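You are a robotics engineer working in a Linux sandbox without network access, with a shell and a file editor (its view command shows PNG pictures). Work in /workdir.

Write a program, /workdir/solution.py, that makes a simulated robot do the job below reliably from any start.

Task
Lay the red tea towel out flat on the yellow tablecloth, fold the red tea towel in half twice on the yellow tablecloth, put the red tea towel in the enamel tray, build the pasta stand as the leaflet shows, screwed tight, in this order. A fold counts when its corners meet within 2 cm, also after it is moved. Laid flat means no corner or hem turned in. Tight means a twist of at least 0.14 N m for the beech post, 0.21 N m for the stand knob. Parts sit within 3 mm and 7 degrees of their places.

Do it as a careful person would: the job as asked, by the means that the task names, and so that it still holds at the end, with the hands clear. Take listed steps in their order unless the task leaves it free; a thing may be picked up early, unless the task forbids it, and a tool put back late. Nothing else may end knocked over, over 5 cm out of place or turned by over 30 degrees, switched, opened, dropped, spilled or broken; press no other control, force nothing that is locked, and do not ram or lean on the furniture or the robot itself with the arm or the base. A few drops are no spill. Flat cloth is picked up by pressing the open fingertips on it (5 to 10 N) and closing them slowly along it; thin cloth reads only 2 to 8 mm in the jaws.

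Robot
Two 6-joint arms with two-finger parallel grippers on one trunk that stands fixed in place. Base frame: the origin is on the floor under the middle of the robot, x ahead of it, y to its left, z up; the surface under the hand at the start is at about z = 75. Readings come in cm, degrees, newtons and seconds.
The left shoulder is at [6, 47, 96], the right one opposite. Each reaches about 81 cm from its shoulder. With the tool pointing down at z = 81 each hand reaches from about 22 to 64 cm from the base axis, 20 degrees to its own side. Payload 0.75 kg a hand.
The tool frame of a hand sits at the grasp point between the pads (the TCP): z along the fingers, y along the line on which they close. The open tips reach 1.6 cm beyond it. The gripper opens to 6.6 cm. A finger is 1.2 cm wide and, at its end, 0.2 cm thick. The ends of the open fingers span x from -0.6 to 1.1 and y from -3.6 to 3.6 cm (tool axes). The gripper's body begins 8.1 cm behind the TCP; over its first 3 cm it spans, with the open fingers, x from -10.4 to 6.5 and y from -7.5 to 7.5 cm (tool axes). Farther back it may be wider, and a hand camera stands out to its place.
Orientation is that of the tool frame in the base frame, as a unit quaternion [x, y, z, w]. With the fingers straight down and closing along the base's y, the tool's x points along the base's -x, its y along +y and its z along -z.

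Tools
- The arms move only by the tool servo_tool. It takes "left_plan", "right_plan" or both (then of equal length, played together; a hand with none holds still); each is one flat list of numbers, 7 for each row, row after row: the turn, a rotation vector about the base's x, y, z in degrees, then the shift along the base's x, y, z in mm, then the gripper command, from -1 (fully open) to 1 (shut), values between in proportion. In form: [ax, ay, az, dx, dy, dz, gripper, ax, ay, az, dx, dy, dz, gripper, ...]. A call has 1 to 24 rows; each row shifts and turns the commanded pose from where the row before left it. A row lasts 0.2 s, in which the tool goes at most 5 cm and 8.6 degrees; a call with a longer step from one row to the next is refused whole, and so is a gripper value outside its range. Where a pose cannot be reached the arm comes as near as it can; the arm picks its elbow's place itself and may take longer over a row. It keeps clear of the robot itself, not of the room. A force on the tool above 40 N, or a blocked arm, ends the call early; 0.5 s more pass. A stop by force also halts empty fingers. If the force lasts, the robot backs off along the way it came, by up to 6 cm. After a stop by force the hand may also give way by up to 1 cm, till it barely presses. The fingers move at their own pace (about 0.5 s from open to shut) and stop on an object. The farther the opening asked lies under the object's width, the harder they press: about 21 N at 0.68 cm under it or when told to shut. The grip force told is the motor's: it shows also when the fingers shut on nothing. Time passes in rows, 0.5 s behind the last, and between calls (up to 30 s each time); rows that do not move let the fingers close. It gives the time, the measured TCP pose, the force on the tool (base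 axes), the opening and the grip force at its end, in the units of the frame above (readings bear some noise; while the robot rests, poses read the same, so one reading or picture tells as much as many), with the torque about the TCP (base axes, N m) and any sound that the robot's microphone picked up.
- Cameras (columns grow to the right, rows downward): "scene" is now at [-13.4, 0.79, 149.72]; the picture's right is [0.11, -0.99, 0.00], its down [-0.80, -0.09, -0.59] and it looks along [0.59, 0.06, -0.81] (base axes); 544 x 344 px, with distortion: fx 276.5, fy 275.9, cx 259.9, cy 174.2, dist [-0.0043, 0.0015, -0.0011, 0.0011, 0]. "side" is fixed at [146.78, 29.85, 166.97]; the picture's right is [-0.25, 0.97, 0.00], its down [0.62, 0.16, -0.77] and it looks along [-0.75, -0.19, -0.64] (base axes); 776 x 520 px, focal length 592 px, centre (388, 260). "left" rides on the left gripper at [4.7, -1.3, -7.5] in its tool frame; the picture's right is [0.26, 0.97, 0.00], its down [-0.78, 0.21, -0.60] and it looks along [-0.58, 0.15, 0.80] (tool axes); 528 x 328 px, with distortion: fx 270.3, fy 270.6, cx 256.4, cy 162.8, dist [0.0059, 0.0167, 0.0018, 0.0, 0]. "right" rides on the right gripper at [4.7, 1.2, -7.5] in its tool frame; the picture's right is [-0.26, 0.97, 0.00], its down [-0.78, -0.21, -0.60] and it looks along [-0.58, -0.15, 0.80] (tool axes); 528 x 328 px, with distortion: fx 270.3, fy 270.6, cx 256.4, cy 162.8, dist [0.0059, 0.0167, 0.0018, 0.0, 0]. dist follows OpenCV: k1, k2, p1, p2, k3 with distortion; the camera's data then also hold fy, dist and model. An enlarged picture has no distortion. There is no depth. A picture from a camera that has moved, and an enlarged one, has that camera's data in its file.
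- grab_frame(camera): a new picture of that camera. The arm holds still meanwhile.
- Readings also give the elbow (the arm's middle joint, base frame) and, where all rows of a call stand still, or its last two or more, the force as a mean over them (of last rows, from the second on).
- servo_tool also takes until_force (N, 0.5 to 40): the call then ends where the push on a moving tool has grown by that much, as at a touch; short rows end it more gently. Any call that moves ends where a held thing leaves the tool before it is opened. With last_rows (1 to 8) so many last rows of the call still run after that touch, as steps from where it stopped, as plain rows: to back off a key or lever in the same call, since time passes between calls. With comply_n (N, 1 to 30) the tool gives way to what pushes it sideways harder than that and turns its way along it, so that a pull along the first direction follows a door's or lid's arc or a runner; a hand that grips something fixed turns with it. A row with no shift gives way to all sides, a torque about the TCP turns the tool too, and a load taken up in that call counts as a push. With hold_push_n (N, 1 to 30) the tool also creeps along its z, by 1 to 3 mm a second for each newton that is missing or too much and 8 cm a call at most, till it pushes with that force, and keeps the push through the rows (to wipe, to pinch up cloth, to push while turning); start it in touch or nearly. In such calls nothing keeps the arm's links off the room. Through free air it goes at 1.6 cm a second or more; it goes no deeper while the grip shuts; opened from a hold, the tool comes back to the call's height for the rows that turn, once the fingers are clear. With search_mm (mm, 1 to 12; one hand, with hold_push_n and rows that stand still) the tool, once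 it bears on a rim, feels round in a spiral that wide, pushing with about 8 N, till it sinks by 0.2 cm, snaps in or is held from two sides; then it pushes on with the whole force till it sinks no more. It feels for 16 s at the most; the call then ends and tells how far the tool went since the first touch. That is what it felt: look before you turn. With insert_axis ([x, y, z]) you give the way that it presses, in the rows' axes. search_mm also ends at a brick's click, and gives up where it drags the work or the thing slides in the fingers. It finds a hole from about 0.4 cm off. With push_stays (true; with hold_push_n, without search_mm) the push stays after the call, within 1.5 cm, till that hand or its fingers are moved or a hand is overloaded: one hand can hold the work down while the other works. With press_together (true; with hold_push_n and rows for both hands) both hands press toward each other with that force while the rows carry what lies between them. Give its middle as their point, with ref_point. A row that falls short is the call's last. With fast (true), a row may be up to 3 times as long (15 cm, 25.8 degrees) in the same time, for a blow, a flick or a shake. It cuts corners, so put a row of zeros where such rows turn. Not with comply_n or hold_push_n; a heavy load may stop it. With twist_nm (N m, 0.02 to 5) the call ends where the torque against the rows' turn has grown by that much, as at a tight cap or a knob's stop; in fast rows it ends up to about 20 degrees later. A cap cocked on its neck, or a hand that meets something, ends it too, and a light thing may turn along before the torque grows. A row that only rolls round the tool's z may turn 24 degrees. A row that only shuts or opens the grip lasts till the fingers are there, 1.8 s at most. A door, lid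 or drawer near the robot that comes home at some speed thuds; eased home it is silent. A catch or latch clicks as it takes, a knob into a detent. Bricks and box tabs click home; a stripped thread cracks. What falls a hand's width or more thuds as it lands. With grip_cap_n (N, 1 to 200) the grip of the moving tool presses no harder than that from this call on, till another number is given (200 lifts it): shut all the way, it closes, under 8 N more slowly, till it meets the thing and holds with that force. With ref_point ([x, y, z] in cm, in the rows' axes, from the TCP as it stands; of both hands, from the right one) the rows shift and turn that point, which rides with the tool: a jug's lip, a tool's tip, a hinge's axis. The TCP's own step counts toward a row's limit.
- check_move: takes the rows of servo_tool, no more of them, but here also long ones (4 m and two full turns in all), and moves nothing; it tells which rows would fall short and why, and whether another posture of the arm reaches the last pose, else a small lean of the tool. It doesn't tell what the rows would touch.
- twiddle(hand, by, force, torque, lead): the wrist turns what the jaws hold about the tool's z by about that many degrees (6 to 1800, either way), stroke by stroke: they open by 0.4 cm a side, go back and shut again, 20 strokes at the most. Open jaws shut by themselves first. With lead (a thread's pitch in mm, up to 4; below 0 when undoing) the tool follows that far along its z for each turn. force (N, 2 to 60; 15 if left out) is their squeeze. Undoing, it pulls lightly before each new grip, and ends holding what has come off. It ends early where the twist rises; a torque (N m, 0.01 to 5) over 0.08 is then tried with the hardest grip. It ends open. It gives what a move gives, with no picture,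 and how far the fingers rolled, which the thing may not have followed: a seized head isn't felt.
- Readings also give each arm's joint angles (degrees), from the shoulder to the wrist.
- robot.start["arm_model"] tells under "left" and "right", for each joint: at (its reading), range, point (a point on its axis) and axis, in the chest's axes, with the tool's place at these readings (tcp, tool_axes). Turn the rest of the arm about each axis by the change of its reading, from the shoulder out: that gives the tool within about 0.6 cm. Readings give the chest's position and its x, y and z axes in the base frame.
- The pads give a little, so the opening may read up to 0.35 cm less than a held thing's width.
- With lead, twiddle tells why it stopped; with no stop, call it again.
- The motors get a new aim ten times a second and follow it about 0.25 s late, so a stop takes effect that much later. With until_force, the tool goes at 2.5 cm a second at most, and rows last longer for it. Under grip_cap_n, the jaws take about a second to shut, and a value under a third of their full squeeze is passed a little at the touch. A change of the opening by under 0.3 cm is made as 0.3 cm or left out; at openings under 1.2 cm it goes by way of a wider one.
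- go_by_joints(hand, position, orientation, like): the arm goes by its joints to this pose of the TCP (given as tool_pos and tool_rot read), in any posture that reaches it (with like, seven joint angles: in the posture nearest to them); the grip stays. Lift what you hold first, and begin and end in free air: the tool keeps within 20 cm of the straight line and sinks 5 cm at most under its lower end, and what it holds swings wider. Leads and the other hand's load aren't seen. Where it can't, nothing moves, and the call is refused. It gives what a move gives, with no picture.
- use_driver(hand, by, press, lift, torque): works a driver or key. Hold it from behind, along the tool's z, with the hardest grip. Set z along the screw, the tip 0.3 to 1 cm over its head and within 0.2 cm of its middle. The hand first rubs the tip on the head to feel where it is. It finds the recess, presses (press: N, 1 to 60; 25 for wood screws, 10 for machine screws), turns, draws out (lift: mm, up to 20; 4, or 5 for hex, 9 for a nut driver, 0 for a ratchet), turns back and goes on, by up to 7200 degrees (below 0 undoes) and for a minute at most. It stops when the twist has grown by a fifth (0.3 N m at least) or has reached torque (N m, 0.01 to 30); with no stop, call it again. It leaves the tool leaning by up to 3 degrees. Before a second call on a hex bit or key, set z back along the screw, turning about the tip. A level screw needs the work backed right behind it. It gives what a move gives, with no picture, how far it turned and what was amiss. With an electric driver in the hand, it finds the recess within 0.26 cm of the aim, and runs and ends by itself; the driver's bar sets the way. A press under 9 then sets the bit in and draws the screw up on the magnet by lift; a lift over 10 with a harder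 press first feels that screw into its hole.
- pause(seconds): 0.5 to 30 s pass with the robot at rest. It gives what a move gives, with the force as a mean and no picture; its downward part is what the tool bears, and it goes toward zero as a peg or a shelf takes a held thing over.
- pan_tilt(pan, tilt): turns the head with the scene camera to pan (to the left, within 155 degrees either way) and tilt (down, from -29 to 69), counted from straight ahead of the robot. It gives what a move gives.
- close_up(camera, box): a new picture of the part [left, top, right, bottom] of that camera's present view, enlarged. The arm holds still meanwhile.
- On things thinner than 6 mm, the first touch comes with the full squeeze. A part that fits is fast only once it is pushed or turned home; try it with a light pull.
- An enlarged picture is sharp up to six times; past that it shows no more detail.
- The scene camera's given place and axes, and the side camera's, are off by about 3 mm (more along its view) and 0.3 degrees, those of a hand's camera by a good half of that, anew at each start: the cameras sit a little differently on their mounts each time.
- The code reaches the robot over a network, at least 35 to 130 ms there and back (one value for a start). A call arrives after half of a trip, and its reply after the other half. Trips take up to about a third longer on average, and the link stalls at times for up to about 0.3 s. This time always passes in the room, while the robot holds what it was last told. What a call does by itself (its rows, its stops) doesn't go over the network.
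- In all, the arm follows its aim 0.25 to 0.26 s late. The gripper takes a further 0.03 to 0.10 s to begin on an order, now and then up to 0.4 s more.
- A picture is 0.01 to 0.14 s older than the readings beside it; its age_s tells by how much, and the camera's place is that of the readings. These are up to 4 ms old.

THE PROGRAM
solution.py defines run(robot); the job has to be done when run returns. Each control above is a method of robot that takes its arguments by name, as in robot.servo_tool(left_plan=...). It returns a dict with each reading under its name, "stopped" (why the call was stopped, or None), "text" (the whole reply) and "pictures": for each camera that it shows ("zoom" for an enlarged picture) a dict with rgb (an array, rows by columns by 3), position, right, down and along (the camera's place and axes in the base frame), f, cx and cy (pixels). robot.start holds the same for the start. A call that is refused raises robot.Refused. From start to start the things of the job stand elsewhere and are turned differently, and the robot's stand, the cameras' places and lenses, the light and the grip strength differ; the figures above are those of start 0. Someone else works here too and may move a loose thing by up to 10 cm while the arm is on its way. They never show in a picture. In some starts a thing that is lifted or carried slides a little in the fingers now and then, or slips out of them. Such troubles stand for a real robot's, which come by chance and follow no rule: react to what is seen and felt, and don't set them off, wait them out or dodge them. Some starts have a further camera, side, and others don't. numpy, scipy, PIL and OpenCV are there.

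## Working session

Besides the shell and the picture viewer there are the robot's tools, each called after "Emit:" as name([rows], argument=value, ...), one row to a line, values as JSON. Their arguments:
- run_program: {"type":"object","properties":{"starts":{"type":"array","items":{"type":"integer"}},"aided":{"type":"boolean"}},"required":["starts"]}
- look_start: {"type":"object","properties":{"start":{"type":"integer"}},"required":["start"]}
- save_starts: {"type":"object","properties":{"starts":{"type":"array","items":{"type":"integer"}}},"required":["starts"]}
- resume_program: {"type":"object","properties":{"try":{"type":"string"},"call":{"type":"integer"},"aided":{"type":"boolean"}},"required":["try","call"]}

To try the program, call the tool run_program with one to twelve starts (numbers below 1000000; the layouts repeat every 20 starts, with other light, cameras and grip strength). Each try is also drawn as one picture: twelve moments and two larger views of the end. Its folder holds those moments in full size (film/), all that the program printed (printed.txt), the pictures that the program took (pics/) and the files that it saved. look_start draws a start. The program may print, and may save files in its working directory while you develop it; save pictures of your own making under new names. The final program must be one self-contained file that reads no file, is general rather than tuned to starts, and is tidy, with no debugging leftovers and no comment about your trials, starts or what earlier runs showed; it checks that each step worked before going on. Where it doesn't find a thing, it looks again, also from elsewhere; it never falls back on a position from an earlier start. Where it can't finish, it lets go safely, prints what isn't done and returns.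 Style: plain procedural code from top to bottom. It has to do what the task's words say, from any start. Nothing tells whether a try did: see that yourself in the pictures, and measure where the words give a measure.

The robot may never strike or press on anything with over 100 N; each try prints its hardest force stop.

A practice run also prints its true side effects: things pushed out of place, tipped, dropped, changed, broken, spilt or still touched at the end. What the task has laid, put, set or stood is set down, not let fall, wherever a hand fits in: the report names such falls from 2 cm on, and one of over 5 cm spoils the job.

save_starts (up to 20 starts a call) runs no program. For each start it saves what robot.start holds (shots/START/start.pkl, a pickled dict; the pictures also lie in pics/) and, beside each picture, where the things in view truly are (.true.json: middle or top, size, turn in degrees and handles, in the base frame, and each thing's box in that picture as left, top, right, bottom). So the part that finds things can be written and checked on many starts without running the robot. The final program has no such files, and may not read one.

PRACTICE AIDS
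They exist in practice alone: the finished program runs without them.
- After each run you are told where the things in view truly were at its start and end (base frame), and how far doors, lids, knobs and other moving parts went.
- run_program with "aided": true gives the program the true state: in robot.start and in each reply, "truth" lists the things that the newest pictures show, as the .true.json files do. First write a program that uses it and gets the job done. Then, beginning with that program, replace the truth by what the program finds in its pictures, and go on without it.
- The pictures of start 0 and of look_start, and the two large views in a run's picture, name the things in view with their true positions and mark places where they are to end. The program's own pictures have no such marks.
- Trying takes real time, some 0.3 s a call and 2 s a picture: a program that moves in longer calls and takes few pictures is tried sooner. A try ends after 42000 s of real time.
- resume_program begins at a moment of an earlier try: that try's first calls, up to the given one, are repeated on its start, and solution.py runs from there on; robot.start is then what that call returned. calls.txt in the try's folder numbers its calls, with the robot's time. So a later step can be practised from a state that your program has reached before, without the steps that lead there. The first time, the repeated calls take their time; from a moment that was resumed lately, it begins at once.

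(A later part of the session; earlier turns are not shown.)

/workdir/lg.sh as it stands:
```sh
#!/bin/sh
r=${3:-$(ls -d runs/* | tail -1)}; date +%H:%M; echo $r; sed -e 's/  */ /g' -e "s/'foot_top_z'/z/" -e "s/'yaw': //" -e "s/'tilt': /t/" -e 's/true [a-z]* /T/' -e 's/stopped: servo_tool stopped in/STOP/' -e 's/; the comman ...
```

Emit:
run_program(starts=[413,414,415,416,417,418,419,420,425,426,428,429], aided=true)

```text
start 413: the program ran to its end; ended at 681 s after 386 calls; force stops 0; side effects: none; picture: runs/169_start413/film.png
truly, at the start (base frame, cm): red tea towel middle [41.7, 27.0, 76.1], its own corners [[24.7, 33.5, 75.1], [24.1, 20.6, 75.1], [59.2, 22.1, 75.1], [56.5, 36.4, 75.1]], 49% lying open; yellow tablecloth top [58.6, 16.1, 75.0], turned -90.0 degrees; towel tray top [40.6, 49.4, 75.4], turned -82.0 degrees; marble foot middle [50.1, 3.1, 77.6], turned -90.0 degrees; walnut hub middle [34.6, 5.1, 77.0], turned -90.0 degrees; brass washer middle [49.1, -12.9, 76.9], turned -90.0 degrees; drying rod middle [36.1, -2.4, 77.1], turned -90.0 degrees; drying rod middle [36.1, -6.2, 77.1], turned -90.0 degrees; drying rod middle [36.1, -10.0, 77.1], turned -90.0 degrees; drying rod middle [36.1, -13.8, 77.1], turned -90.0 degrees; drying rod middle [36.1, -17.6, 77.1], turned -90.0 degrees; drying rod middle [36.1, -21.4, 77.1], turned -90.0 degrees; drying rod middle [36.1, -25.2, 77.1], turned -90.0 degrees; drying rod middle [36.1, -29.0, 77.1], turned -90.0 degrees; beech post middle [55.6, -17.8, 77.7], turned 0.0 degrees; stand knob middle [49.1, -20.9, 77.4], turned -90.0 degrees
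truly, at the end (base frame, cm): red tea towel middle [38.1, 51.3, 75.8], its own corners [[46.7, 58.3, 75.9], [46.2, 59.4, 75.6], [45.4, 59.0, 75.7], [45.6, 59.3, 75.9]], 28% lying open; yellow tablecloth top [58.6, 16.1, 75.0], turned -90.0 degrees; towel tray top [40.5, 49.2, 75.4], turned -82.0 degrees; marble foot middle [50.1, 3.1, 77.6], turned -90.0 degrees; walnut hub middle [34.6, 5.1, 77.0], turned -90.0 degrees; brass washer middle [49.1, -12.9, 76.9], turned -90.0 degrees; drying rod middle [36.1, -2.4, 77.1], turned -90.0 degrees; drying rod middle [36.1, -6.2, 77.1], turned -90.0 degrees; drying rod middle [36.1, -10.0, 77.1], turned -90.0 degrees; drying rod middle [36.1, -13.8, 77.1], turned -90.0 degrees; drying rod middle [36.1, -17.6, 77.1], turned -90.0 degrees; drying rod middle [36.1, -21.4, 77.1], turned -90.0 degrees; drying rod middle [36.1, -25.2, 77.1], turned -90.0 degrees; drying rod middle [36.1, -29.0, 77.1], turned -90.0 degrees; beech post middle [55.6, -17.8, 77.7], turned 0.0 degrees; stand knob middle [49.1, -20.9, 77.4], turned -90.0 degrees
Trying again: the towel does not lie flat.
The folded towel is in the tray and the pasta stand is built.

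start 414: the program ran to its end; ended at 702 s after 380 calls; force stops 0; side effects: none; picture: runs/169_start414/film.png
truly, at the start (base frame, cm): red tea towel middle [43.2, 25.0, 76.0], its own corners [[26.9, 33.0, 75.1], [24.8, 19.8, 75.1], [60.1, 18.1, 75.1], [58.8, 32.9, 75.1]], 51% lying open; yellow tablecloth top [58.6, 16.1, 75.0], turned -90.0 degrees; towel tray top [36.7, 45.5, 75.4], turned -89.0 degrees; marble foot middle [50.1, 3.1, 77.6], turned -90.0 degrees; walnut hub middle [34.6, 5.1, 77.0], turned -90.0 degrees; brass washer middle [49.1, -12.9, 76.9], turned -90.0 degrees; drying rod middle [36.1, -2.4, 77.1], turned -90.0 degrees; drying rod middle [36.1, -6.2, 77.1], turned -90.0 degrees; drying rod middle [36.1, -10.0, 77.1], turned -90.0 degrees; drying rod middle [36.1, -13.8, 77.1], turned -90.0 degrees; drying rod middle [36.1, -17.6, 77.1], turned -90.0 degrees; drying rod middle [36.1, -21.4, 77.1], turned -90.0 degrees; drying rod middle [36.1, -25.2, 77.1], turned -90.0 degrees; drying rod middle [36.1, -29.0, 77.1], turned -90.0 degrees; beech post middle [55.6, -17.8, 77.7], turned 0.0 degrees; stand knob middle [49.1, -20.9, 77.4], turned -90.0 degrees
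truly, at the end (base frame, cm): red tea towel middle [36.3, 48.0, 75.8], its own corners [[46.0, 53.8, 76.1], [44.9, 55.2, 75.5], [44.3, 54.9, 75.8], [45.2, 54.6, 76.1]], 28% lying open; yellow tablecloth top [58.6, 16.1, 75.0], turned -90.0 degrees; towel tray top [36.5, 45.7, 75.4], turned -89.0 degrees; marble foot middle [50.1, 3.1, 77.6], turned -90.0 degrees; walnut hub middle [34.6, 5.1, 77.0], turned -90.0 degrees; brass washer middle [49.1, -12.9, 76.9], turned -90.0 degrees; drying rod middle [36.1, -2.4, 77.1], turned -90.0 degrees; drying rod middle [36.1, -6.2, 77.1], turned -90.0 degrees; drying rod middle [36.1, -10.0, 77.1], turned -90.0 degrees; drying rod middle [36.1, -13.8, 77.1], turned -90.0 degrees; drying rod middle [36.1, -17.6, 77.1], turned -90.0 degrees; drying rod middle [36.1, -21.4, 77.1], turned -90.0 degrees; drying rod middle [36.1, -25.2, 77.1], turned -90.0 degrees; drying rod middle [36.1, -29.0, 77.1], turned -90.0 degrees; beech post middle [55.6, -17.8, 77.7], turned 0.0 degrees; stand knob middle [49.1, -20.9, 77.4], turned -90.0 degrees
Trying again: the towel does not lie flat.
The folded towel is in the tray and the pasta stand is built.

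start 415: the program ran to its end; ended at 352 s after 194 calls; force stops 0; side effects: none; picture: runs/169_start415/film.png
truly, at the start (base frame, cm): red tea towel middle [42.2, 25.4, 75.9], its own corners [[24.9, 30.6, 75.1], [24.9, 17.2, 75.1], [59.9, 22.0, 75.1], [56.0, 35.9, 75.1]], 51% lying open; yellow tablecloth top [58.6, 16.1, 75.0], turned -90.0 degrees; towel tray top [37.7, 53.9, 75.4], turned -94.0 degrees; marble foot middle [50.1, 3.1, 77.6], turned -90.0 degrees; walnut hub middle [34.6, 5.1, 77.0], turned -90.0 degrees; brass washer middle [49.1, -12.9, 76.9], turned -90.0 degrees; drying rod middle [36.1, -2.4, 77.1], turned -90.0 degrees; drying rod middle [36.1, -6.2, 77.1], turned -90.0 degrees; drying rod middle [36.1, -10.0, 77.1], turned -90.0 degrees; drying rod middle [36.1, -13.8, 77.1], turned -90.0 degrees; drying rod middle [36.1, -17.6, 77.1], turned -90.0 degrees; drying rod middle [36.1, -21.4, 77.1], turned -90.0 degrees; drying rod middle [36.1, -25.2, 77.1], turned -90.0 degrees; drying rod middle [36.1, -29.0, 77.1], turned -90.0 degrees; beech post middle [55.6, -17.8, 77.7], turned 0.0 degrees; stand knob middle [49.1, -20.9, 77.4], turned -90.0 degrees
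truly, at the end (base frame, cm): red tea towel middle [31.4, 31.5, 75.7], its own corners [[23.2, 42.2, 75.1], [29.8, 16.3, 75.5], [34.0, 22.3, 75.3], [30.4, 44.3, 75.5]], 39% lying open; yellow tablecloth top [58.6, 16.1, 75.0], turned -90.0 degrees; towel tray top [37.3, 53.7, 75.4], turned -94.0 degrees; marble foot middle [50.1, 3.1, 77.6], turned -90.0 degrees; walnut hub middle [34.6, 5.1, 77.0], turned -90.0 degrees; brass washer middle [49.1, -12.9, 76.9], turned -90.0 degrees; drying rod middle [36.1, -2.4, 77.1], turned -90.0 degrees; drying rod middle [36.1, -6.2, 77.1], turned -90.0 degrees; drying rod middle [36.1, -10.0, 77.1], turned -90.0 degrees; drying rod middle [36.1, -13.8, 77.1], turned -90.0 degrees; drying rod middle [36.1, -17.6, 77.1], turned -90.0 degrees; drying rod middle [36.1, -21.4, 77.1], turned -90.0 degrees; drying rod middle [36.1, -25.2, 77.1], turned -90.0 degrees; drying rod middle [36.1, -29.0, 77.1], turned -90.0 degrees; beech post middle [55.6, -17.8, 77.7], turned 0.0 degrees; stand knob middle [49.1, -20.9, 77.4], turned -90.0 degrees
Trying again: the towel does not lie flat.
Trying again: the right arm does not reach [46.0, 15.0, 87.0].
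Trying again: the towel does not lie evenly.
Gave up laying the towel flat, folding it twice and putting it in the tray, because the towel does not lie evenly.
Not done: laying the towel flat, folding it twice and putting it in the tray.

start 416: the program ran to its end; ended at 920 s after 492 calls; force stops 0; side effects: towel tray was pushed out of place; pasta towel is still touched; picture: runs/169_start416/film.png
truly, at the start (base frame, cm): red tea towel middle [42.5, 25.7, 76.1], its own corners [[25.9, 33.3, 75.1], [24.6, 20.5, 75.1], [59.5, 19.3, 75.1], [58.1, 34.0, 75.1]], 48% lying open; yellow tablecloth top [58.6, 16.1, 75.0], turned -90.0 degrees; towel tray top [38.9, 52.1, 75.4], turned -83.0 degrees; marble foot middle [50.1, 3.1, 77.6], turned -90.0 degrees; walnut hub middle [34.6, 5.1, 77.0], turned -90.0 degrees; brass washer middle [49.1, -12.9, 76.9], turned -90.0 degrees; drying rod middle [36.1, -2.4, 77.1], turned -90.0 degrees; drying rod middle [36.1, -6.2, 77.1], turned -90.0 degrees; drying rod middle [36.1, -10.0, 77.1], turned -90.0 degrees; drying rod middle [36.1, -13.8, 77.1], turned -90.0 degrees; drying rod middle [36.1, -17.6, 77.1], turned -90.0 degrees; drying rod middle [36.1, -21.4, 77.1], turned -90.0 degrees; drying rod middle [36.1, -25.2, 77.1], turned -90.0 degrees; drying rod middle [36.1, -29.0, 77.1], turned -90.0 degrees; beech post middle [55.6, -17.8, 77.7], turned 0.0 degrees; stand knob middle [49.1, -20.9, 77.4], turned -90.0 degrees
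truly, at the end (base frame, cm): red tea towel middle [47.6, 27.9, 75.5], its own corners [[63.4, 43.5, 75.1], [64.5, 16.9, 75.1], [39.4, 16.5, 76.8], [38.2, 39.4, 75.5]], 77% lying open; yellow tablecloth top [58.6, 16.1, 75.0], turned -90.0 degrees; towel tray top [54.5, 60.5, 75.4], turned -3.0 degrees; marble foot middle [50.1, 3.1, 77.6], turned -90.0 degrees; walnut hub middle [34.6, 5.1, 77.0], turned -90.0 degrees; brass washer middle [49.1, -12.9, 76.9], turned -90.0 degrees; drying rod middle [36.1, -2.5, 77.1], turned -90.0 degrees; drying rod middle [36.1, -6.3, 77.1], turned -90.0 degrees; drying rod middle [36.1, -10.1, 77.1], turned -90.0 degrees; drying rod middle [36.1, -13.9, 77.1], turned -90.0 degrees; drying rod middle [36.1, -17.7, 77.1], turned -90.0 degrees; drying rod middle [36.1, -21.5, 77.1], turned -90.0 degrees; drying rod middle [36.1, -25.3, 77.1], turned -90.0 degrees; drying rod middle [36.1, -29.1, 77.1], turned -90.0 degrees; beech post middle [55.6, -17.8, 77.7], turned 0.0 degrees; stand knob middle [49.1, -20.9, 77.4], turned -90.0 degrees
Trying again: the towel does not lie flat.
Trying again: the towel slipped from a hand.
Trying again: the towel does not lie flat.
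Trying again: the towel does not lie flat.
Trying again: the towel does not lie flat.
Trying again: the towel slipped from a hand.
CRASH time limit

start 417: the program ran to its end; ended at 647 s after 343 calls; force stops 0; side effects: none; picture: runs/169_start417/film.png
truly, at the start (base frame, cm): red tea towel middle [39.3, 22.4, 76.1], its own corners [[22.5, 29.3, 75.1], [21.6, 16.4, 75.1], [56.5, 17.0, 75.1], [54.3, 31.4, 75.1]], 48% lying open; yellow tablecloth top [58.6, 11.1, 75.0], turned -90.0 degrees; towel tray top [40.9, 42.7, 75.4], turned -98.0 degrees; marble foot middle [50.1, -1.9, 77.6], turned -90.0 degrees; walnut hub middle [34.6, 0.1, 77.0], turned -90.0 degrees; brass washer middle [49.1, -17.9, 76.9], turned -90.0 degrees; drying rod middle [36.1, -7.4, 77.1], turned -90.0 degrees; drying rod middle [36.1, -11.2, 77.1], turned -90.0 degrees; drying rod middle [36.1, -15.0, 77.1], turned -90.0 degrees; drying rod middle [36.1, -18.8, 77.1], turned -90.0 degrees; drying rod middle [36.1, -22.6, 77.1], turned -90.0 degrees; drying rod middle [36.1, -26.4, 77.1], turned -90.0 degrees; drying rod middle [36.1, -30.2, 77.1], turned -90.0 degrees; drying rod middle [36.1, -34.0, 77.1], turned -90.0 degrees; beech post middle [55.6, -22.8, 77.7], turned 0.0 degrees; stand knob middle [49.1, -25.9, 77.4], turned -90.0 degrees
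truly, at the end (base frame, cm): red tea towel middle [38.8, 42.3, 76.6], its own corners [[38.0, 26.8, 75.1], [50.3, 48.6, 75.5], [49.9, 48.4, 75.7], [47.4, 49.2, 78.0]], 36% lying open; yellow tablecloth top [58.6, 11.1, 75.0], turned -90.0 degrees; towel tray top [41.0, 42.4, 75.4], turned -98.0 degrees; marble foot middle [50.1, -1.9, 77.6], turned -90.0 degrees; walnut hub middle [34.6, 0.1, 77.0], turned -90.0 degrees; brass washer middle [49.1, -17.9, 76.9], turned -90.0 degrees; drying rod middle [36.1, -7.4, 77.1], turned -90.0 degrees; drying rod middle [36.1, -11.2, 77.1], turned -90.0 degrees; drying rod middle [36.1, -15.0, 77.1], turned -90.0 degrees; drying rod middle [36.1, -18.8, 77.1], turned -90.0 degrees; drying rod middle [36.1, -22.6, 77.1], turned -90.0 degrees; drying rod middle [36.1, -26.4, 77.1], turned -90.0 degrees; drying rod middle [36.1, -30.2, 77.1], turned -90.0 degrees; drying rod middle [36.1, -34.0, 77.1], turned -90.0 degrees; beech post middle [55.6, -22.7, 77.7], turned 0.0 degrees; stand knob middle [49.1, -25.9, 77.4], turned -90.0 degrees
Gave up laying the towel flat, folding it twice and putting it in the tray, because the towel is not in the tray.
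Not done: laying the towel flat, folding it twice and putting it in the tray.

start 418: the program ran to its end; ended at 806 s after 442 calls; force stops 0; side effects: none; picture: runs/169_start418/film.png
truly, at the start (base frame, cm): red tea towel middle [46.9, 29.4, 75.9], its own corners [[29.8, 34.6, 75.1], [29.6, 21.4, 75.1], [64.5, 25.8, 75.1], [61.0, 39.8, 75.1]], 52% lying open; yellow tablecloth top [58.6, 21.1, 75.0], turned -90.0 degrees; towel tray top [41.7, 56.5, 75.4], turned -95.0 degrees; marble foot middle [50.1, 8.1, 77.6], turned -90.0 degrees; walnut hub middle [34.6, 10.1, 77.0], turned -90.0 degrees; brass washer middle [49.1, -7.9, 76.9], turned -90.0 degrees; drying rod middle [36.1, 2.6, 77.1], turned -90.0 degrees; drying rod middle [36.1, -1.2, 77.1], turned -90.0 degrees; drying rod middle [36.1, -5.0, 77.1], turned -90.0 degrees; drying rod middle [36.1, -8.8, 77.1], turned -90.0 degrees; drying rod middle [36.1, -12.6, 77.1], turned -90.0 degrees; drying rod middle [36.1, -16.4, 77.1], turned -90.0 degrees; drying rod middle [36.1, -20.2, 77.1], turned -90.0 degrees; drying rod middle [36.1, -24.0, 77.1], turned -90.0 degrees; beech post middle [55.6, -12.8, 77.7], turned 0.0 degrees; stand knob middle [49.1, -15.9, 77.4], turned -90.0 degrees
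truly, at the end (base frame, cm): red tea towel middle [44.9, 24.3, 75.8], its own corners [[66.1, 34.8, 77.8], [49.5, 14.1, 76.7], [26.5, 15.0, 75.1], [39.0, 26.8, 75.1]], 51% lying open; yellow tablecloth top [58.6, 21.1, 75.0], turned -90.0 degrees; towel tray top [41.9, 56.5, 75.4], turned -94.0 degrees; marble foot middle [49.8, 4.0, 77.6], turned -89.0 degrees; walnut hub middle [34.3, 5.8, 77.0], turned -89.0 degrees; brass washer middle [49.1, -12.0, 76.9], turned -89.0 degrees; drying rod middle [35.9, -1.8, 77.1], turned -89.0 degrees; drying rod middle [36.0, -5.6, 77.1], turned -89.0 degrees; drying rod middle [36.0, -9.4, 77.1], turned -89.0 degrees; drying rod middle [36.1, -13.2, 77.1], turned -89.0 degrees; drying rod middle [36.2, -17.0, 77.1], turned -89.0 degrees; drying rod middle [36.2, -20.8, 77.1], turned -89.0 degrees; drying rod middle [36.3, -24.6, 77.1], turned -89.0 degrees; drying rod middle [36.3, -28.4, 77.1], turned -89.0 degrees; beech post middle [55.6, -16.7, 77.7], turned 1.0 degrees; stand knob middle [49.2, -20.0, 77.4], turned -89.0 degrees
Trying again: the towel does not lie flat.
Trying again: the towel slipped from a hand.
Trying again: a hand did not get hold of the towel.
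Trying again: the towel is not where both hands reach it.
Trying again: the towel does not lie flat.
Trying again: the towel does not lie flat.
Trying again: the towel does not lie flat.
Gave up laying the towel flat, folding it twice and putting it in the tray, because a hand did not get hold of the towel.
Not done: laying the towel flat, folding it twice and putting it in the tray.

start 419: the program ran to its end; ended at 633 s after 353 calls; force stops 0; side effects: none; picture: runs/169_start419/film.png
truly, at the start (base frame, cm): red tea towel middle [48.0, 27.8, 75.9], its own corners [[31.6, 34.6, 75.1], [30.0, 21.4, 75.1], [65.4, 22.4, 75.1], [63.0, 36.9, 75.1]], 52% lying open; yellow tablecloth top [58.6, 16.1, 75.0], turned -90.0 degrees; towel tray top [38.4, 53.4, 75.4], turned -83.0 degrees; marble foot middle [50.1, 3.1, 77.6], turned -90.0 degrees; walnut hub middle [34.6, 5.1, 77.0], turned -90.0 degrees; brass washer middle [49.1, -12.9, 76.9], turned -90.0 degrees; drying rod middle [36.1, -2.4, 77.1], turned -90.0 degrees; drying rod middle [36.1, -6.2, 77.1], turned -90.0 degrees; drying rod middle [36.1, -10.0, 77.1], turned -90.0 degrees; drying rod middle [36.1, -13.8, 77.1], turned -90.0 degrees; drying rod middle [36.1, -17.6, 77.1], turned -90.0 degrees; drying rod middle [36.1, -21.4, 77.1], turned -90.0 degrees; drying rod middle [36.1, -25.2, 77.1], turned -90.0 degrees; drying rod middle [36.1, -29.0, 77.1], turned -90.0 degrees; beech post middle [55.6, -17.8, 77.7], turned 0.0 degrees; stand knob middle [49.1, -20.9, 77.4], turned -90.0 degrees
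truly, at the end (base frame, cm): red tea towel middle [36.7, 55.0, 75.8], its own corners [[45.2, 61.9, 76.6], [45.1, 62.9, 75.5], [44.3, 62.7, 75.7], [44.2, 63.0, 76.1]], 27% lying open; yellow tablecloth top [58.6, 16.1, 75.0], turned -90.0 degrees; towel tray top [38.5, 52.9, 75.4], turned -83.0 degrees; marble foot middle [50.1, 3.1, 77.6], turned -90.0 degrees; walnut hub middle [34.6, 5.1, 77.0], turned -90.0 degrees; brass washer middle [49.1, -12.9, 76.9], turned -90.0 degrees; drying rod middle [36.1, -2.4, 77.1], turned -90.0 degrees; drying rod middle [36.1, -6.2, 77.1], turned -90.0 degrees; drying rod middle [36.1, -10.0, 77.1], turned -90.0 degrees; drying rod middle [36.1, -13.8, 77.1], turned -90.0 degrees; drying rod middle [36.1, -17.6, 77.1], turned -90.0 degrees; drying rod middle [36.1, -21.4, 77.1], turned -90.0 degrees; drying rod middle [36.1, -25.2, 77.1], turned -90.0 degrees; drying rod middle [36.1, -29.0, 77.1], turned -90.0 degrees; beech post middle [55.6, -17.8, 77.7], turned 0.0 degrees; stand knob middle [49.1, -20.9, 77.4], turned -90.0 degrees
The folded towel is in the tray and the pasta stand is built.

start 420: the program ran to its end; ended at 610 s after 341 calls; force stops 0; side effects: none; picture: runs/169_start420/film.png
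truly, at the start (base frame, cm): red tea towel middle [46.5, 27.4, 76.0], its own corners [[29.7, 34.5, 75.1], [28.4, 21.3, 75.1], [63.8, 21.8, 75.1], [61.5, 36.3, 75.1]], 51% lying open; yellow tablecloth top [58.6, 16.1, 75.0], turned -90.0 degrees; towel tray top [39.6, 48.6, 75.4], turned -75.0 degrees; marble foot middle [50.1, 3.1, 77.6], turned -90.0 degrees; walnut hub middle [34.6, 5.1, 77.0], turned -90.0 degrees; brass washer middle [49.1, -12.9, 76.9], turned -90.0 degrees; drying rod middle [36.1, -2.4, 77.1], turned -90.0 degrees; drying rod middle [36.1, -6.2, 77.1], turned -90.0 degrees; drying rod middle [36.1, -10.0, 77.1], turned -90.0 degrees; drying rod middle [36.1, -13.8, 77.1], turned -90.0 degrees; drying rod middle [36.1, -17.6, 77.1], turned -90.0 degrees; drying rod middle [36.1, -21.4, 77.1], turned -90.0 degrees; drying rod middle [36.1, -25.2, 77.1], turned -90.0 degrees; drying rod middle [36.1, -29.0, 77.1], turned -90.0 degrees; beech post middle [55.6, -17.8, 77.7], turned 0.0 degrees; stand knob middle [49.1, -20.9, 77.4], turned -90.0 degrees
truly, at the end (base frame, cm): red tea towel middle [37.7, 50.2, 75.8], its own corners [[45.0, 58.0, 76.4], [44.6, 59.1, 75.6], [43.9, 59.0, 75.7], [43.8, 59.1, 76.0]], 28% lying open; yellow tablecloth top [58.6, 16.1, 75.0], turned -90.0 degrees; towel tray top [39.9, 48.3, 75.4], turned -74.0 degrees; marble foot middle [50.1, 3.1, 77.6], turned -90.0 degrees; walnut hub middle [34.6, 5.1, 77.0], turned -90.0 degrees; brass washer middle [49.1, -12.9, 76.9], turned -90.0 degrees; drying rod middle [36.1, -2.4, 77.1], turned -90.0 degrees; drying rod middle [36.1, -6.2, 77.1], turned -90.0 degrees; drying rod middle [36.1, -10.0, 77.1], turned -90.0 degrees; drying rod middle [36.1,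 -13.8, 77.1], turned -90.0 degrees; drying rod middle [36.1, -17.6, 77.1], turned -90.0 degrees; drying rod middle [36.1, -21.4, 77.1], turned -90.0 degrees; drying rod middle [36.1, -25.2, 77.1], turned -90.0 degrees; drying rod middle [36.1, -29.0, 77.1], turned -90.0 degrees; beech post middle [55.6, -17.8, 77.7], turned 0.0 degrees; stand knob middle [49.1, -20.9, 77.4], turned -90.0 degrees
The folded towel is in the tray and the pasta stand is built.

start 425: the program ran to its end; ended at 589 s after 335 calls; force stops 0; side effects: none; picture: runs/169_start425/film.png
truly, at the start (base frame, cm): red tea towel middle [47.1, 25.1, 76.2], its own corners [[30.8, 33.2, 75.1], [29.1, 20.2, 75.1], [63.6, 18.9, 75.1], [62.8, 33.1, 75.1]], 48% lying open; yellow tablecloth top [58.6, 16.1, 75.0], turned -90.0 degrees; towel tray top [40.5, 48.4, 75.4], turned -86.0 degrees; marble foot middle [50.1, 3.1, 77.6], turned -90.0 degrees; walnut hub middle [34.6, 5.1, 77.0], turned -90.0 degrees; brass washer middle [49.1, -12.9, 76.9], turned -90.0 degrees; drying rod middle [36.1, -2.4, 77.1], turned -90.0 degrees; drying rod middle [36.1, -6.2, 77.1], turned -90.0 degrees; drying rod middle [36.1, -10.0, 77.1], turned -90.0 degrees; drying rod middle [36.1, -13.8, 77.1], turned -90.0 degrees; drying rod middle [36.1, -17.6, 77.1], turned -90.0 degrees; drying rod middle [36.1, -21.4, 77.1], turned -90.0 degrees; drying rod middle [36.1, -25.2, 77.1], turned -90.0 degrees; drying rod middle [36.1, -29.0, 77.1], turned -90.0 degrees; beech post middle [55.6, -17.8, 77.7], turned 0.0 degrees; stand knob middle [49.1, -20.9, 77.4], turned -90.0 degrees
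truly, at the end (base frame, cm): red tea towel middle [37.6, 49.9, 75.9], its own corners [[47.2, 56.0, 76.0], [45.5, 57.1, 76.3], [45.6, 56.8, 76.4], [46.0, 56.9, 76.6]], 27% lying open; yellow tablecloth top [58.6, 16.1, 75.0], turned -90.0 degrees; towel tray top [40.4, 47.5, 75.4], turned -87.0 degrees; marble foot middle [50.1, 3.1, 77.6], turned -90.0 degrees; walnut hub middle [34.6, 5.1, 77.0], turned -90.0 degrees; brass washer middle [49.1, -12.9, 76.9], turned -90.0 degrees; drying rod middle [36.1, -2.4, 77.1], turned -90.0 degrees; drying rod middle [36.1, -6.2, 77.1], turned -90.0 degrees; drying rod middle [36.1, -10.0, 77.1], turned -90.0 degrees; drying rod middle [36.1, -13.8, 77.1], turned -90.0 degrees; drying rod middle [36.1, -17.6, 77.1], turned -90.0 degrees; drying rod middle [36.1, -21.4, 77.1], turned -90.0 degrees; drying rod middle [36.1, -25.2, 77.1], turned -90.0 degrees; drying rod middle [36.1, -29.0, 77.1], turned -90.0 degrees; beech post middle [55.6, -17.8, 77.7], turned 0.0 degrees; stand knob middle [49.1, -20.9, 77.4], turned -90.0 degrees
The folded towel is in the tray and the pasta stand is built.

start 426: the program ran to its end; ended at 606 s after 327 calls; force stops 0; side effects: none; picture: runs/169_start426/film.png
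truly, at the start (base frame, cm): red tea towel middle [46.7, 21.2, 75.9], its own corners [[29.3, 26.4, 75.1], [29.5, 13.0, 75.1], [64.4, 17.7, 75.1], [60.4, 31.8, 75.1]], 51% lying open; yellow tablecloth top [58.6, 11.1, 75.0], turned -90.0 degrees; towel tray top [41.5, 43.1, 75.4], turned -89.0 degrees; marble foot middle [50.1, -1.9, 77.6], turned -90.0 degrees; walnut hub middle [34.6, 0.1, 77.0], turned -90.0 degrees; brass washer middle [49.1, -17.9, 76.9], turned -90.0 degrees; drying rod middle [36.1, -7.4, 77.1], turned -90.0 degrees; drying rod middle [36.1, -11.2, 77.1], turned -90.0 degrees; drying rod middle [36.1, -15.0, 77.1], turned -90.0 degrees; drying rod middle [36.1, -18.8, 77.1], turned -90.0 degrees; drying rod middle [36.1, -22.6, 77.1], turned -90.0 degrees; drying rod middle [36.1, -26.4, 77.1], turned -90.0 degrees; drying rod middle [36.1, -30.2, 77.1], turned -90.0 degrees; drying rod middle [36.1, -34.0, 77.1], turned -90.0 degrees; beech post middle [55.6, -22.8, 77.7], turned 0.0 degrees; stand knob middle [49.1, -25.9, 77.4], turned -90.0 degrees
truly, at the end (base frame, cm): red tea towel middle [40.8, 44.8, 75.8], its own corners [[50.5, 50.7, 76.4], [49.5, 51.5, 75.5], [49.2, 51.4, 75.8], [49.7, 51.4, 76.0]], 27% lying open; yellow tablecloth top [58.6, 11.1, 75.0], turned -90.0 degrees; towel tray top [41.3, 43.0, 75.4], turned -90.0 degrees; marble foot middle [50.1, -1.9, 77.6], turned -90.0 degrees; walnut hub middle [34.6, 0.1, 77.0], turned -90.0 degrees; brass washer middle [49.1, -17.9, 76.9], turned -90.0 degrees; drying rod middle [36.1, -7.4, 77.1], turned -90.0 degrees; drying rod middle [36.1, -11.2, 77.1], turned -90.0 degrees; drying rod middle [36.1, -15.0, 77.1], turned -90.0 degrees; drying rod middle [36.1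, -18.8, 77.1], turned -90.0 degrees; drying rod middle [36.1, -22.6, 77.1], turned -90.0 degrees; drying rod middle [36.1, -26.4, 77.1], turned -90.0 degrees; drying rod middle [36.1, -30.2, 77.1], turned -90.0 degrees; drying rod middle [36.1, -34.0, 77.1], turned -90.0 degrees; beech post middle [55.6, -22.7, 77.7], turned 0.0 degrees; stand knob middle [49.1, -25.9, 77.4], turned -90.0 degrees
The folded towel is in the tray and the pasta stand is built.

start 428: the program ran to its end; ended at 619 s after 346 calls; force stops 0; side effects: none; picture: runs/169_start428/film.png
truly, at the start (base frame, cm): red tea towel middle [41.6, 25.3, 75.9], its own corners [[24.1, 30.5, 75.1], [24.5, 17.0, 75.1], [59.3, 22.1, 75.1], [55.5, 35.9, 75.1]], 52% lying open; yellow tablecloth top [58.6, 16.1, 75.0], turned -90.0 degrees; towel tray top [39.6, 52.8, 75.4], turned -81.0 degrees; marble foot middle [50.1, 3.1, 77.6], turned -90.0 degrees; walnut hub middle [34.6, 5.1, 77.0], turned -90.0 degrees; brass washer middle [49.1, -12.9, 76.9], turned -90.0 degrees; drying rod middle [36.1, -2.4, 77.1], turned -90.0 degrees; drying rod middle [36.1, -6.2, 77.1], turned -90.0 degrees; drying rod middle [36.1, -10.0, 77.1], turned -90.0 degrees; drying rod middle [36.1, -13.8, 77.1], turned -90.0 degrees; drying rod middle [36.1, -17.6, 77.1], turned -90.0 degrees; drying rod middle [36.1, -21.4, 77.1], turned -90.0 degrees; drying rod middle [36.1, -25.2, 77.1], turned -90.0 degrees; drying rod middle [36.1, -29.0, 77.1], turned -90.0 degrees; beech post middle [55.6, -17.8, 77.7], turned 0.0 degrees; stand knob middle [49.1, -20.9, 77.4], turned -90.0 degrees
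truly, at the end (base frame, cm): red tea towel middle [38.8, 54.7, 75.8], its own corners [[47.0, 62.0, 76.8], [46.6, 62.6, 76.3], [46.1, 62.7, 76.3], [46.2, 62.7, 76.4]], 27% lying open; yellow tablecloth top [58.6, 16.1, 75.0], turned -90.0 degrees; towel tray top [40.0, 52.5, 75.4], turned -81.0 degrees; marble foot middle [50.1, 3.1, 77.6], turned -90.0 degrees; walnut hub middle [35.3, 5.0, 77.0], turned -91.0 degrees; brass washer middle [49.1, -12.9, 76.9], turned -90.0 degrees; drying rod middle [36.1, -2.4, 77.1], turned -90.0 degrees; drying rod middle [36.1, -6.2, 77.1], turned -90.0 degrees; drying rod middle [36.1, -10.0, 77.1], turned -90.0 degrees; drying rod middle [36.1, -13.8, 77.1], turned -90.0 degrees; drying rod middle [36.1, -17.6, 77.1], turned -90.0 degrees; drying rod middle [36.1, -21.4, 77.1], turned -90.0 degrees; drying rod middle [36.1, -25.2, 77.1], turned -90.0 degrees; drying rod middle [36.1, -29.0, 77.1], turned -90.0 degrees; beech post middle [55.6, -17.7, 77.7], turned 0.0 degrees; stand knob middle [49.1, -20.9, 77.4], turned -90.0 degrees
The folded towel is in the tray and the pasta stand is built.

start 429: the program ran to its end; ended at 875 s after 483 calls; force stops 0; side effects: none; picture: runs/169_start429/film.png
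truly, at the start (base frame, cm): red tea towel middle [40.1, 26.7, 76.1], its own corners [[22.6, 31.7, 75.1], [23.0, 18.9, 75.1], [57.8, 23.0, 75.1], [54.2, 37.1, 75.1]], 49% lying open; yellow tablecloth top [58.6, 16.1, 75.0], turned -90.0 degrees; towel tray top [38.7, 49.9, 75.4], turned -98.0 degrees; marble foot middle [50.1, 3.1, 77.6], turned -90.0 degrees; walnut hub middle [34.6, 5.1, 77.0], turned -90.0 degrees; brass washer middle [49.1, -12.9, 76.9], turned -90.0 degrees; drying rod middle [36.1, -2.4, 77.1], turned -90.0 degrees; drying rod middle [36.1, -6.2, 77.1], turned -90.0 degrees; drying rod middle [36.1, -10.0, 77.1], turned -90.0 degrees; drying rod middle [36.1, -13.8, 77.1], turned -90.0 degrees; drying rod middle [36.1, -17.6, 77.1], turned -90.0 degrees; drying rod middle [36.1, -21.4, 77.1], turned -90.0 degrees; drying rod middle [36.1, -25.2, 77.1], turned -90.0 degrees; drying rod middle [36.1, -29.0, 77.1], turned -90.0 degrees; beech post middle [55.6, -17.8, 77.7], turned 0.0 degrees; stand knob middle [49.1, -20.9, 77.4], turned -90.0 degrees
truly, at the end (base frame, cm): red tea towel middle [37.1, 50.8, 76.0], its own corners [[46.4, 56.8, 76.6], [45.7, 49.4, 75.5], [45.7, 58.2, 77.0], [47.7, 57.9, 76.7]], 30% lying open; yellow tablecloth top [58.6, 16.1, 75.0], turned -90.0 degrees; towel tray top [38.1, 49.8, 75.4], turned -98.0 degrees; marble foot middle [50.1, 3.1, 77.6], turned -90.0 degrees; walnut hub middle [34.6, 5.1, 77.0], turned -90.0 degrees; brass washer middle [49.1, -12.9, 76.9], turned -90.0 degrees; drying rod middle [36.1, -2.5, 77.1], turned -90.0 degrees; drying rod middle [36.1, -6.3, 77.1], turned -90.0 degrees; drying rod middle [36.1, -10.1, 77.1], turned -90.0 degrees; drying rod middle [36.1,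 -13.9, 77.1], turned -90.0 degrees; drying rod middle [36.1, -17.7, 77.1], turned -90.0 degrees; drying rod middle [36.1, -21.5, 77.1], turned -90.0 degrees; drying rod middle [36.1, -25.3, 77.1], turned -90.0 degrees; drying rod middle [36.1, -29.1, 77.1], turned -90.0 degrees; beech post middle [55.6, -17.8, 77.7], turned 0.0 degrees; stand knob middle [49.1, -20.9, 77.4], turned -90.0 degrees
Trying again: the towel does not lie flat.
Trying again: the towel does not lie flat.
The folded towel is in the tray and the pasta stand is built.
```

```bash
cd /workdir; python3 tmp/w2.py 169; python3 tmp/r1.py 169 | cut -c1-260; cat lr.sh; wc -l runs/169_start41[5-8]/printed.txt runs/169_start429/printed.txt
```

```text
413 grips 0.7/0.4 1.1/0.2 | F1 12.7/13.1>0.1/0.8 12.7/14.3>0.2/0.8 12.7/15.1>0.0/0.2
    f1 seen short/over, true short/side: -0.1/-0.1 0.1/0.0 | -0.1/-0.2 0.8/0.1  F2 7.7/7.7>0.4/0.8 7.7/8.5>0.5/0.8 8.5/9.0>-0.0/0.2
    f2 1.3/0.1 in 0.2/-0.3/1.8 sd 0.7/0.5/-1.0 | 0.5/0.0 in 0.2/-0.3/0.5 sd 0.5/0.2/-0.7 clamp 0.48 END W1.4 (0.2 0.8 0.0) (0.0 0.6 0.3) (0.9 -0.4 -0.1)
414 grips 0.6/0.4 1.2/0.7 | F1 12.7/13.1>0.4/0.7 12.7/14.4>0.5/0.7 13.1/15.1>0.3/1.0 13.1/15.6>0.2/0.4
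    f1 seen short/over, true short/side: -0.1/-0.3 0.1/0.1 | 0.0/-0.2 0.4/0.0  F2 7.7/7.7>0.9/1.3 8.6/8.8>0.7/0.9 9.1/9.2>0.1/0.5
    f2 1.0/0.2 in 0.2/0.1/1.1 sd 0.4/-0.6/-1.7 | 0.5/-0.1 in 0.3/0.2/0.8 sd 0.3/-0.6/-1.5 clamp 0.55 END W2.1 (0.3 0.5 0.2) (0.6 -0.5 0.6) (1.4 -1.2 0.7)
415 grips 0.2/0.2 | F1
416 grips 0.3/1.0 0.3/0.8 0.3/0.2 0.3/0.2 0.2/0.3 0.2/0.2 0.4/1.5 0.2/0.2 0.2/0.3 | F1
417 grips 0.6/0.4 step 0.5/0.9 | F1 12.7/13.1>0.1/0.9 12.7/14.3>-0.1/1.0 12.7/15.0>-0.4/0.8 12.7/15.5>-0.1/0.0
    f1 seen short/over, true short/side: -0.0/-0.7 0.3/-0.7 | 0.2/-0.5 0.8/0.8  F2 7.7/7.7>0.3/1.2 7.7/8.3>0.7/0.7 8.3/8.7>0.3/0.6 8.3/9.2>0.4/0.6
    f2 0.2/0.4 in 0.0/-1.1/9.1 sd 0.0/0.5/1.5 | 0.2/0.4 in 0.0/-1.1/9.1 sd 0.0/0.5/1.5 clamp 0.48 END W25.9 (0.2 0.3 0.2) (-0.2 2.8 2.6) (23.9 10.0 -0.4)
418 grips 0.3/0.2 step step step 0.2/0.2 0.6/0.4 0.7/0.2 0.4/1.3 | F1
419 grips 0.2/0.2 1.1/0.3 | F1 12.7/13.1>0.3/0.8 12.7/14.2>0.6/0.8 13.1/14.9>0.2/0.8 13.1/15.5>-0.2/0.4 13.1/15.6>-0.1/0.4
    f1 seen short/over, true short/side: -0.0/-0.0 0.1/-0.3 | 0.0/-0.1 0.4/0.3  F2 7.7/7.7>0.8/0.7 8.2/8.4>0.6/0.5 8.9/8.9>0.5/0.3
    f2 0.8/0.2 in 0.2/-0.3/1.4 sd 0.5/0.1/-1.0 | 0.4/0.0 in 0.1/-0.4/0.8 sd 0.4/0.1/-0.8 clamp 0.53 END W1.6 (-0.1 0.7 0.2) (-0.2 1.0 1.2) (0.8 -0.0 1.1)
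420 grips 0.7/0.3 0.5/0.6 | F1 12.7/13.1>0.5/0.7 13.5/14.3>0.5/0.8 14.0/15.0>0.1/0.8 14.0/15.6>-0.2/0.3
    f1 seen short/over, true short/side: 0.1/0.1 -0.3/0.2 | 0.1/-0.1 0.7/0.0  F2 7.7/7.7>1.2/0.9 8.2/8.3>1.0/0.9 8.7/8.7>0.6/0.5 9.2/8.7>0.4/0.4
    f2 0.9/0.2 in 0.0/-0.2/1.4 sd 0.6/0.4/-0.7 | 0.7/0.0 in -0.1/-0.4/1.1 sd 0.6/0.4/-0.7 clamp 0.6 END W1.7 (-0.1 0.7 0.2) (-0.2 0.8 0.7) (1.2 -0.1 1.0)
425 grips 0.7/0.2 1.1/0.6 | F1 12.7/13.1>0.2/0.7 12.7/14.2>0.3/0.7 12.7/14.8>0.1/0.5 12.7/15.4>-0.2/-0.0
    f1 seen short/over, true short/side: -0.1/-0.0 -0.4/-0.3 | 0.2/0.2 0.4/0.1  F2 7.7/7.7>0.6/1.3 8.2/8.3>0.3/0.8 8.2/9.0>0.1/0.4
    f2 1.5/0.3 in 0.3/0.1/2.1 sd -0.3/-0.5/-1.8 | 0.5/-0.2 in 0.2/-0.1/0.8 sd -0.4/-0.5/-1.1 clamp 0.64 END W1.6 (0.2 -0.1 -0.2) (0.2 -0.6 0.2) (0.4 -1.5 -0.4)
426 grips 0.4/0.5 1.1/0.3 | F1 12.7/13.1>0.1/0.8 12.7/14.4>0.2/0.8 12.7/15.2>0.1/0.5 12.7/15.6>-0.0/0.3
    f1 seen short/over, true short/side: -0.1/-0.1 0.1/-0.4 | 0.1/-0.1 0.2/0.6  F2 7.7/7.7>1.6/0.8 8.6/8.1>0.6/0.8 9.4/8.8>0.1/0.4
    f2 0.7/0.3 in 0.1/-0.1/0.9 sd 0.4/-0.8/-1.6 | 0.2/0.0 in 0.1/-0.1/0.5 sd 0.3/-0.9/-1.4 clamp 0.57 END W2.3 (-0.3 -0.3 1.3) (-0.3 -1.0 1.6) (0.3 -1.8 1.4)
428 grips 0.5/0.4 1.1/0.5 | F1 12.7/13.1>-0.1/0.5 12.7/13.9>0.0/0.6 12.7/14.6>0.1/0.3
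    f1 seen short/over, true short/side: 0.1/-0.3 -0.1/-0.2 | 0.4/-0.2 1.1/0.1  F2 7.7/7.7>0.8/0.8 8.1/8.2>0.2/0.6 8.1/8.8>0.3/0.5 8.1/9.1>0.1/0.1
    f2 1.3/0.3 in 0.1/0.0/1.4 sd 0.1/-0.2/-1.4 | 0.6/-0.0 in 0.1/-0.1/0.7 sd 0.2/-0.2/-1.0 clamp 0.58 END W1.3 (-0.1 0.5 -0.1) (-0.1 0.3 0.1) (0.7 -0.4 0.5)
429 grips 0.6/0.2 0.3/0.3 | F1 12.7/13.1>-0.0/0.9 12.7/14.7>0.1/0.8 12.7/15.3>0.1/0.4 12.7/15.6>0.1/-0.4
    f1 seen short/over, true short/side: -0.1/0.1 0.1/-1.1 | 0.0/-0.1 -0.8/0.8  F2 7.7/7.7>1.1/1.6 8.2/8.5>0.3/1.1 8.2/8.7>0.0/0.8 8.2/9.0>-0.1/0.8 8.2/9.2>-0.3/0.8
    f2 1.7/0.8 in -0.4/-0.3/2.2 sd -0.6/-2.9/-2.0 | 1.1/0.2 in -0.5/-0.4/1.2 sd -0.7/-3.1/-1.9 clamp 0.55 END W8.9 (-8.6 1.4 1.6) (-8.6 -0.6 1.5) (-7.5 0.4 1.0)
      rL   rR  | f1 right x y, left x y | even: r short, side, l short, side | G W
428 14.6 12.7 |  0.0 -0.4  0.9  0.0 |  0.0  0.2  1.0 -0.4 |  0.8  1.3 | 12.7/13.1 x-0.1/0.5 ; 12.7/13.9 x0.0/0.6 ; 12.7/14.6 x0.1/0.3
413 15.1 12.7 | -0.3 -0.2  0.1 -0.4 |  0.0 -0.1  0.7 -0.2 |  0.9  1.4 | 12.7/13.1 x0.1/0.8 ; 12.7/14.3 x0.2/0.8 ; 12.7/15.1 x0.0/0.2
425 15.4 12.7 | -0.8 -0.3  0.1  0.0 | -0.2  0.4  0.2 -0.2 |  0.6  1.6 | 12.7/13.1 x0.2/0.7 ; 12.7/14.2 x0.3/0.7 ; 12.7/14.8 x0.1/0.5 ; 12.7/15.4 x-0.2/-0.0
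417 15.5 12.7 | -1.0 -1.0  0.0 -0.7 |  0.6  0.5  1.1  0.4 | -1.0 25.9 | 12.7/13.1 x0.1/0.9 ; 12.7/14.3 x-0.1/1.0 ; 12.7/15.0 x-0.4/0.8 ; 12.7/15.5 x-0.1/0.0
429 15.6 12.7 | -0.8 -0.9 -0.9 -0.9 |  0.7  0.9 -0.3  1.0 | -1.2  8.9 | 12.7/13.1 x-0.0/0.9 ; 12.7/14.7 x0.1/0.8 ; 12.7/15.3 x0.1/0.4 ; 12.7/15.6 x0.1/-0.4
426 15.6 12.7 | -0.2 -0.4  0.2 -0.6 |  0.3  0.3  0.4  0.4 |  0.5  2.3 | 12.7/13.1 x0.1/0.8 ; 12.7/14.4 x0.2/0.8 ; 12.7/15.2 x0.1/0.5 ; 12.7/15.6 x-0.0/0.3
419 15.6 13.1 | -0.9 -0.4 -0.2 -0.2 |  0.2  0.2  0.5  0.1 |  0.9  1.6 | 12.7/13.1 x0.3/0.8 ; 12.7/14.2 x0.6/0.8 ; 13.1/14.9 x0.2/0.8 ; 13.1/15.5 x-0.2/0.4 ; 13.1/15.6 x-0.1/0.4
414 15.6 13.1 | -0.6  0.0  0.2 -0.1 |  0.0 -0.1  0.5 -0.2 |  0.9  2.1 | 12.7/13.1 x0.4/0.7 ; 12.7/14.4 x0.5/0.7 ; 13.1/15.1 x0.3/1.0 ; 13.1/15.6 x0.2/0.4
420 15.6 14.0 | -0.7  0.3  0.2  0.0 | -0.3  0.0  0.7 -0.4 |  1.1  1.7 | 12.7/13.1 x0.5/0.7 ; 13.5/14.3 x0.5/0.8 ; 14.0/15.0 x0.1/0.8 ; 14.0/15.6 x-0.2/0.3
[15.6  12.72 -0.7  -0.4   0.1  -0.2   0.    0.2   0.5  -0.2   0.8   1.68] [0.32 0.41 0.32 0.38 0.44 0.32 0.32 0.3  0.4  0.44 0.81 7.64]
#!/bin/sh
# lr.sh RUN_startK from to [exclude] [width]
./lg.sh "${4:-zzzz}" ${5:-170} runs/$1 | awk -F'[# ]' -v a=$2 -v b=$3 '$2+0>=a && $2+0<=b' | sed 's/^[0-9]*#//'
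   5 runs/169_start415/printed.txt
   7 runs/169_start416/printed.txt
   2 runs/169_start417/printed.txt
   9 runs/169_start418/printed.txt
   3 runs/169_start429/printed.txt
  26 total
```

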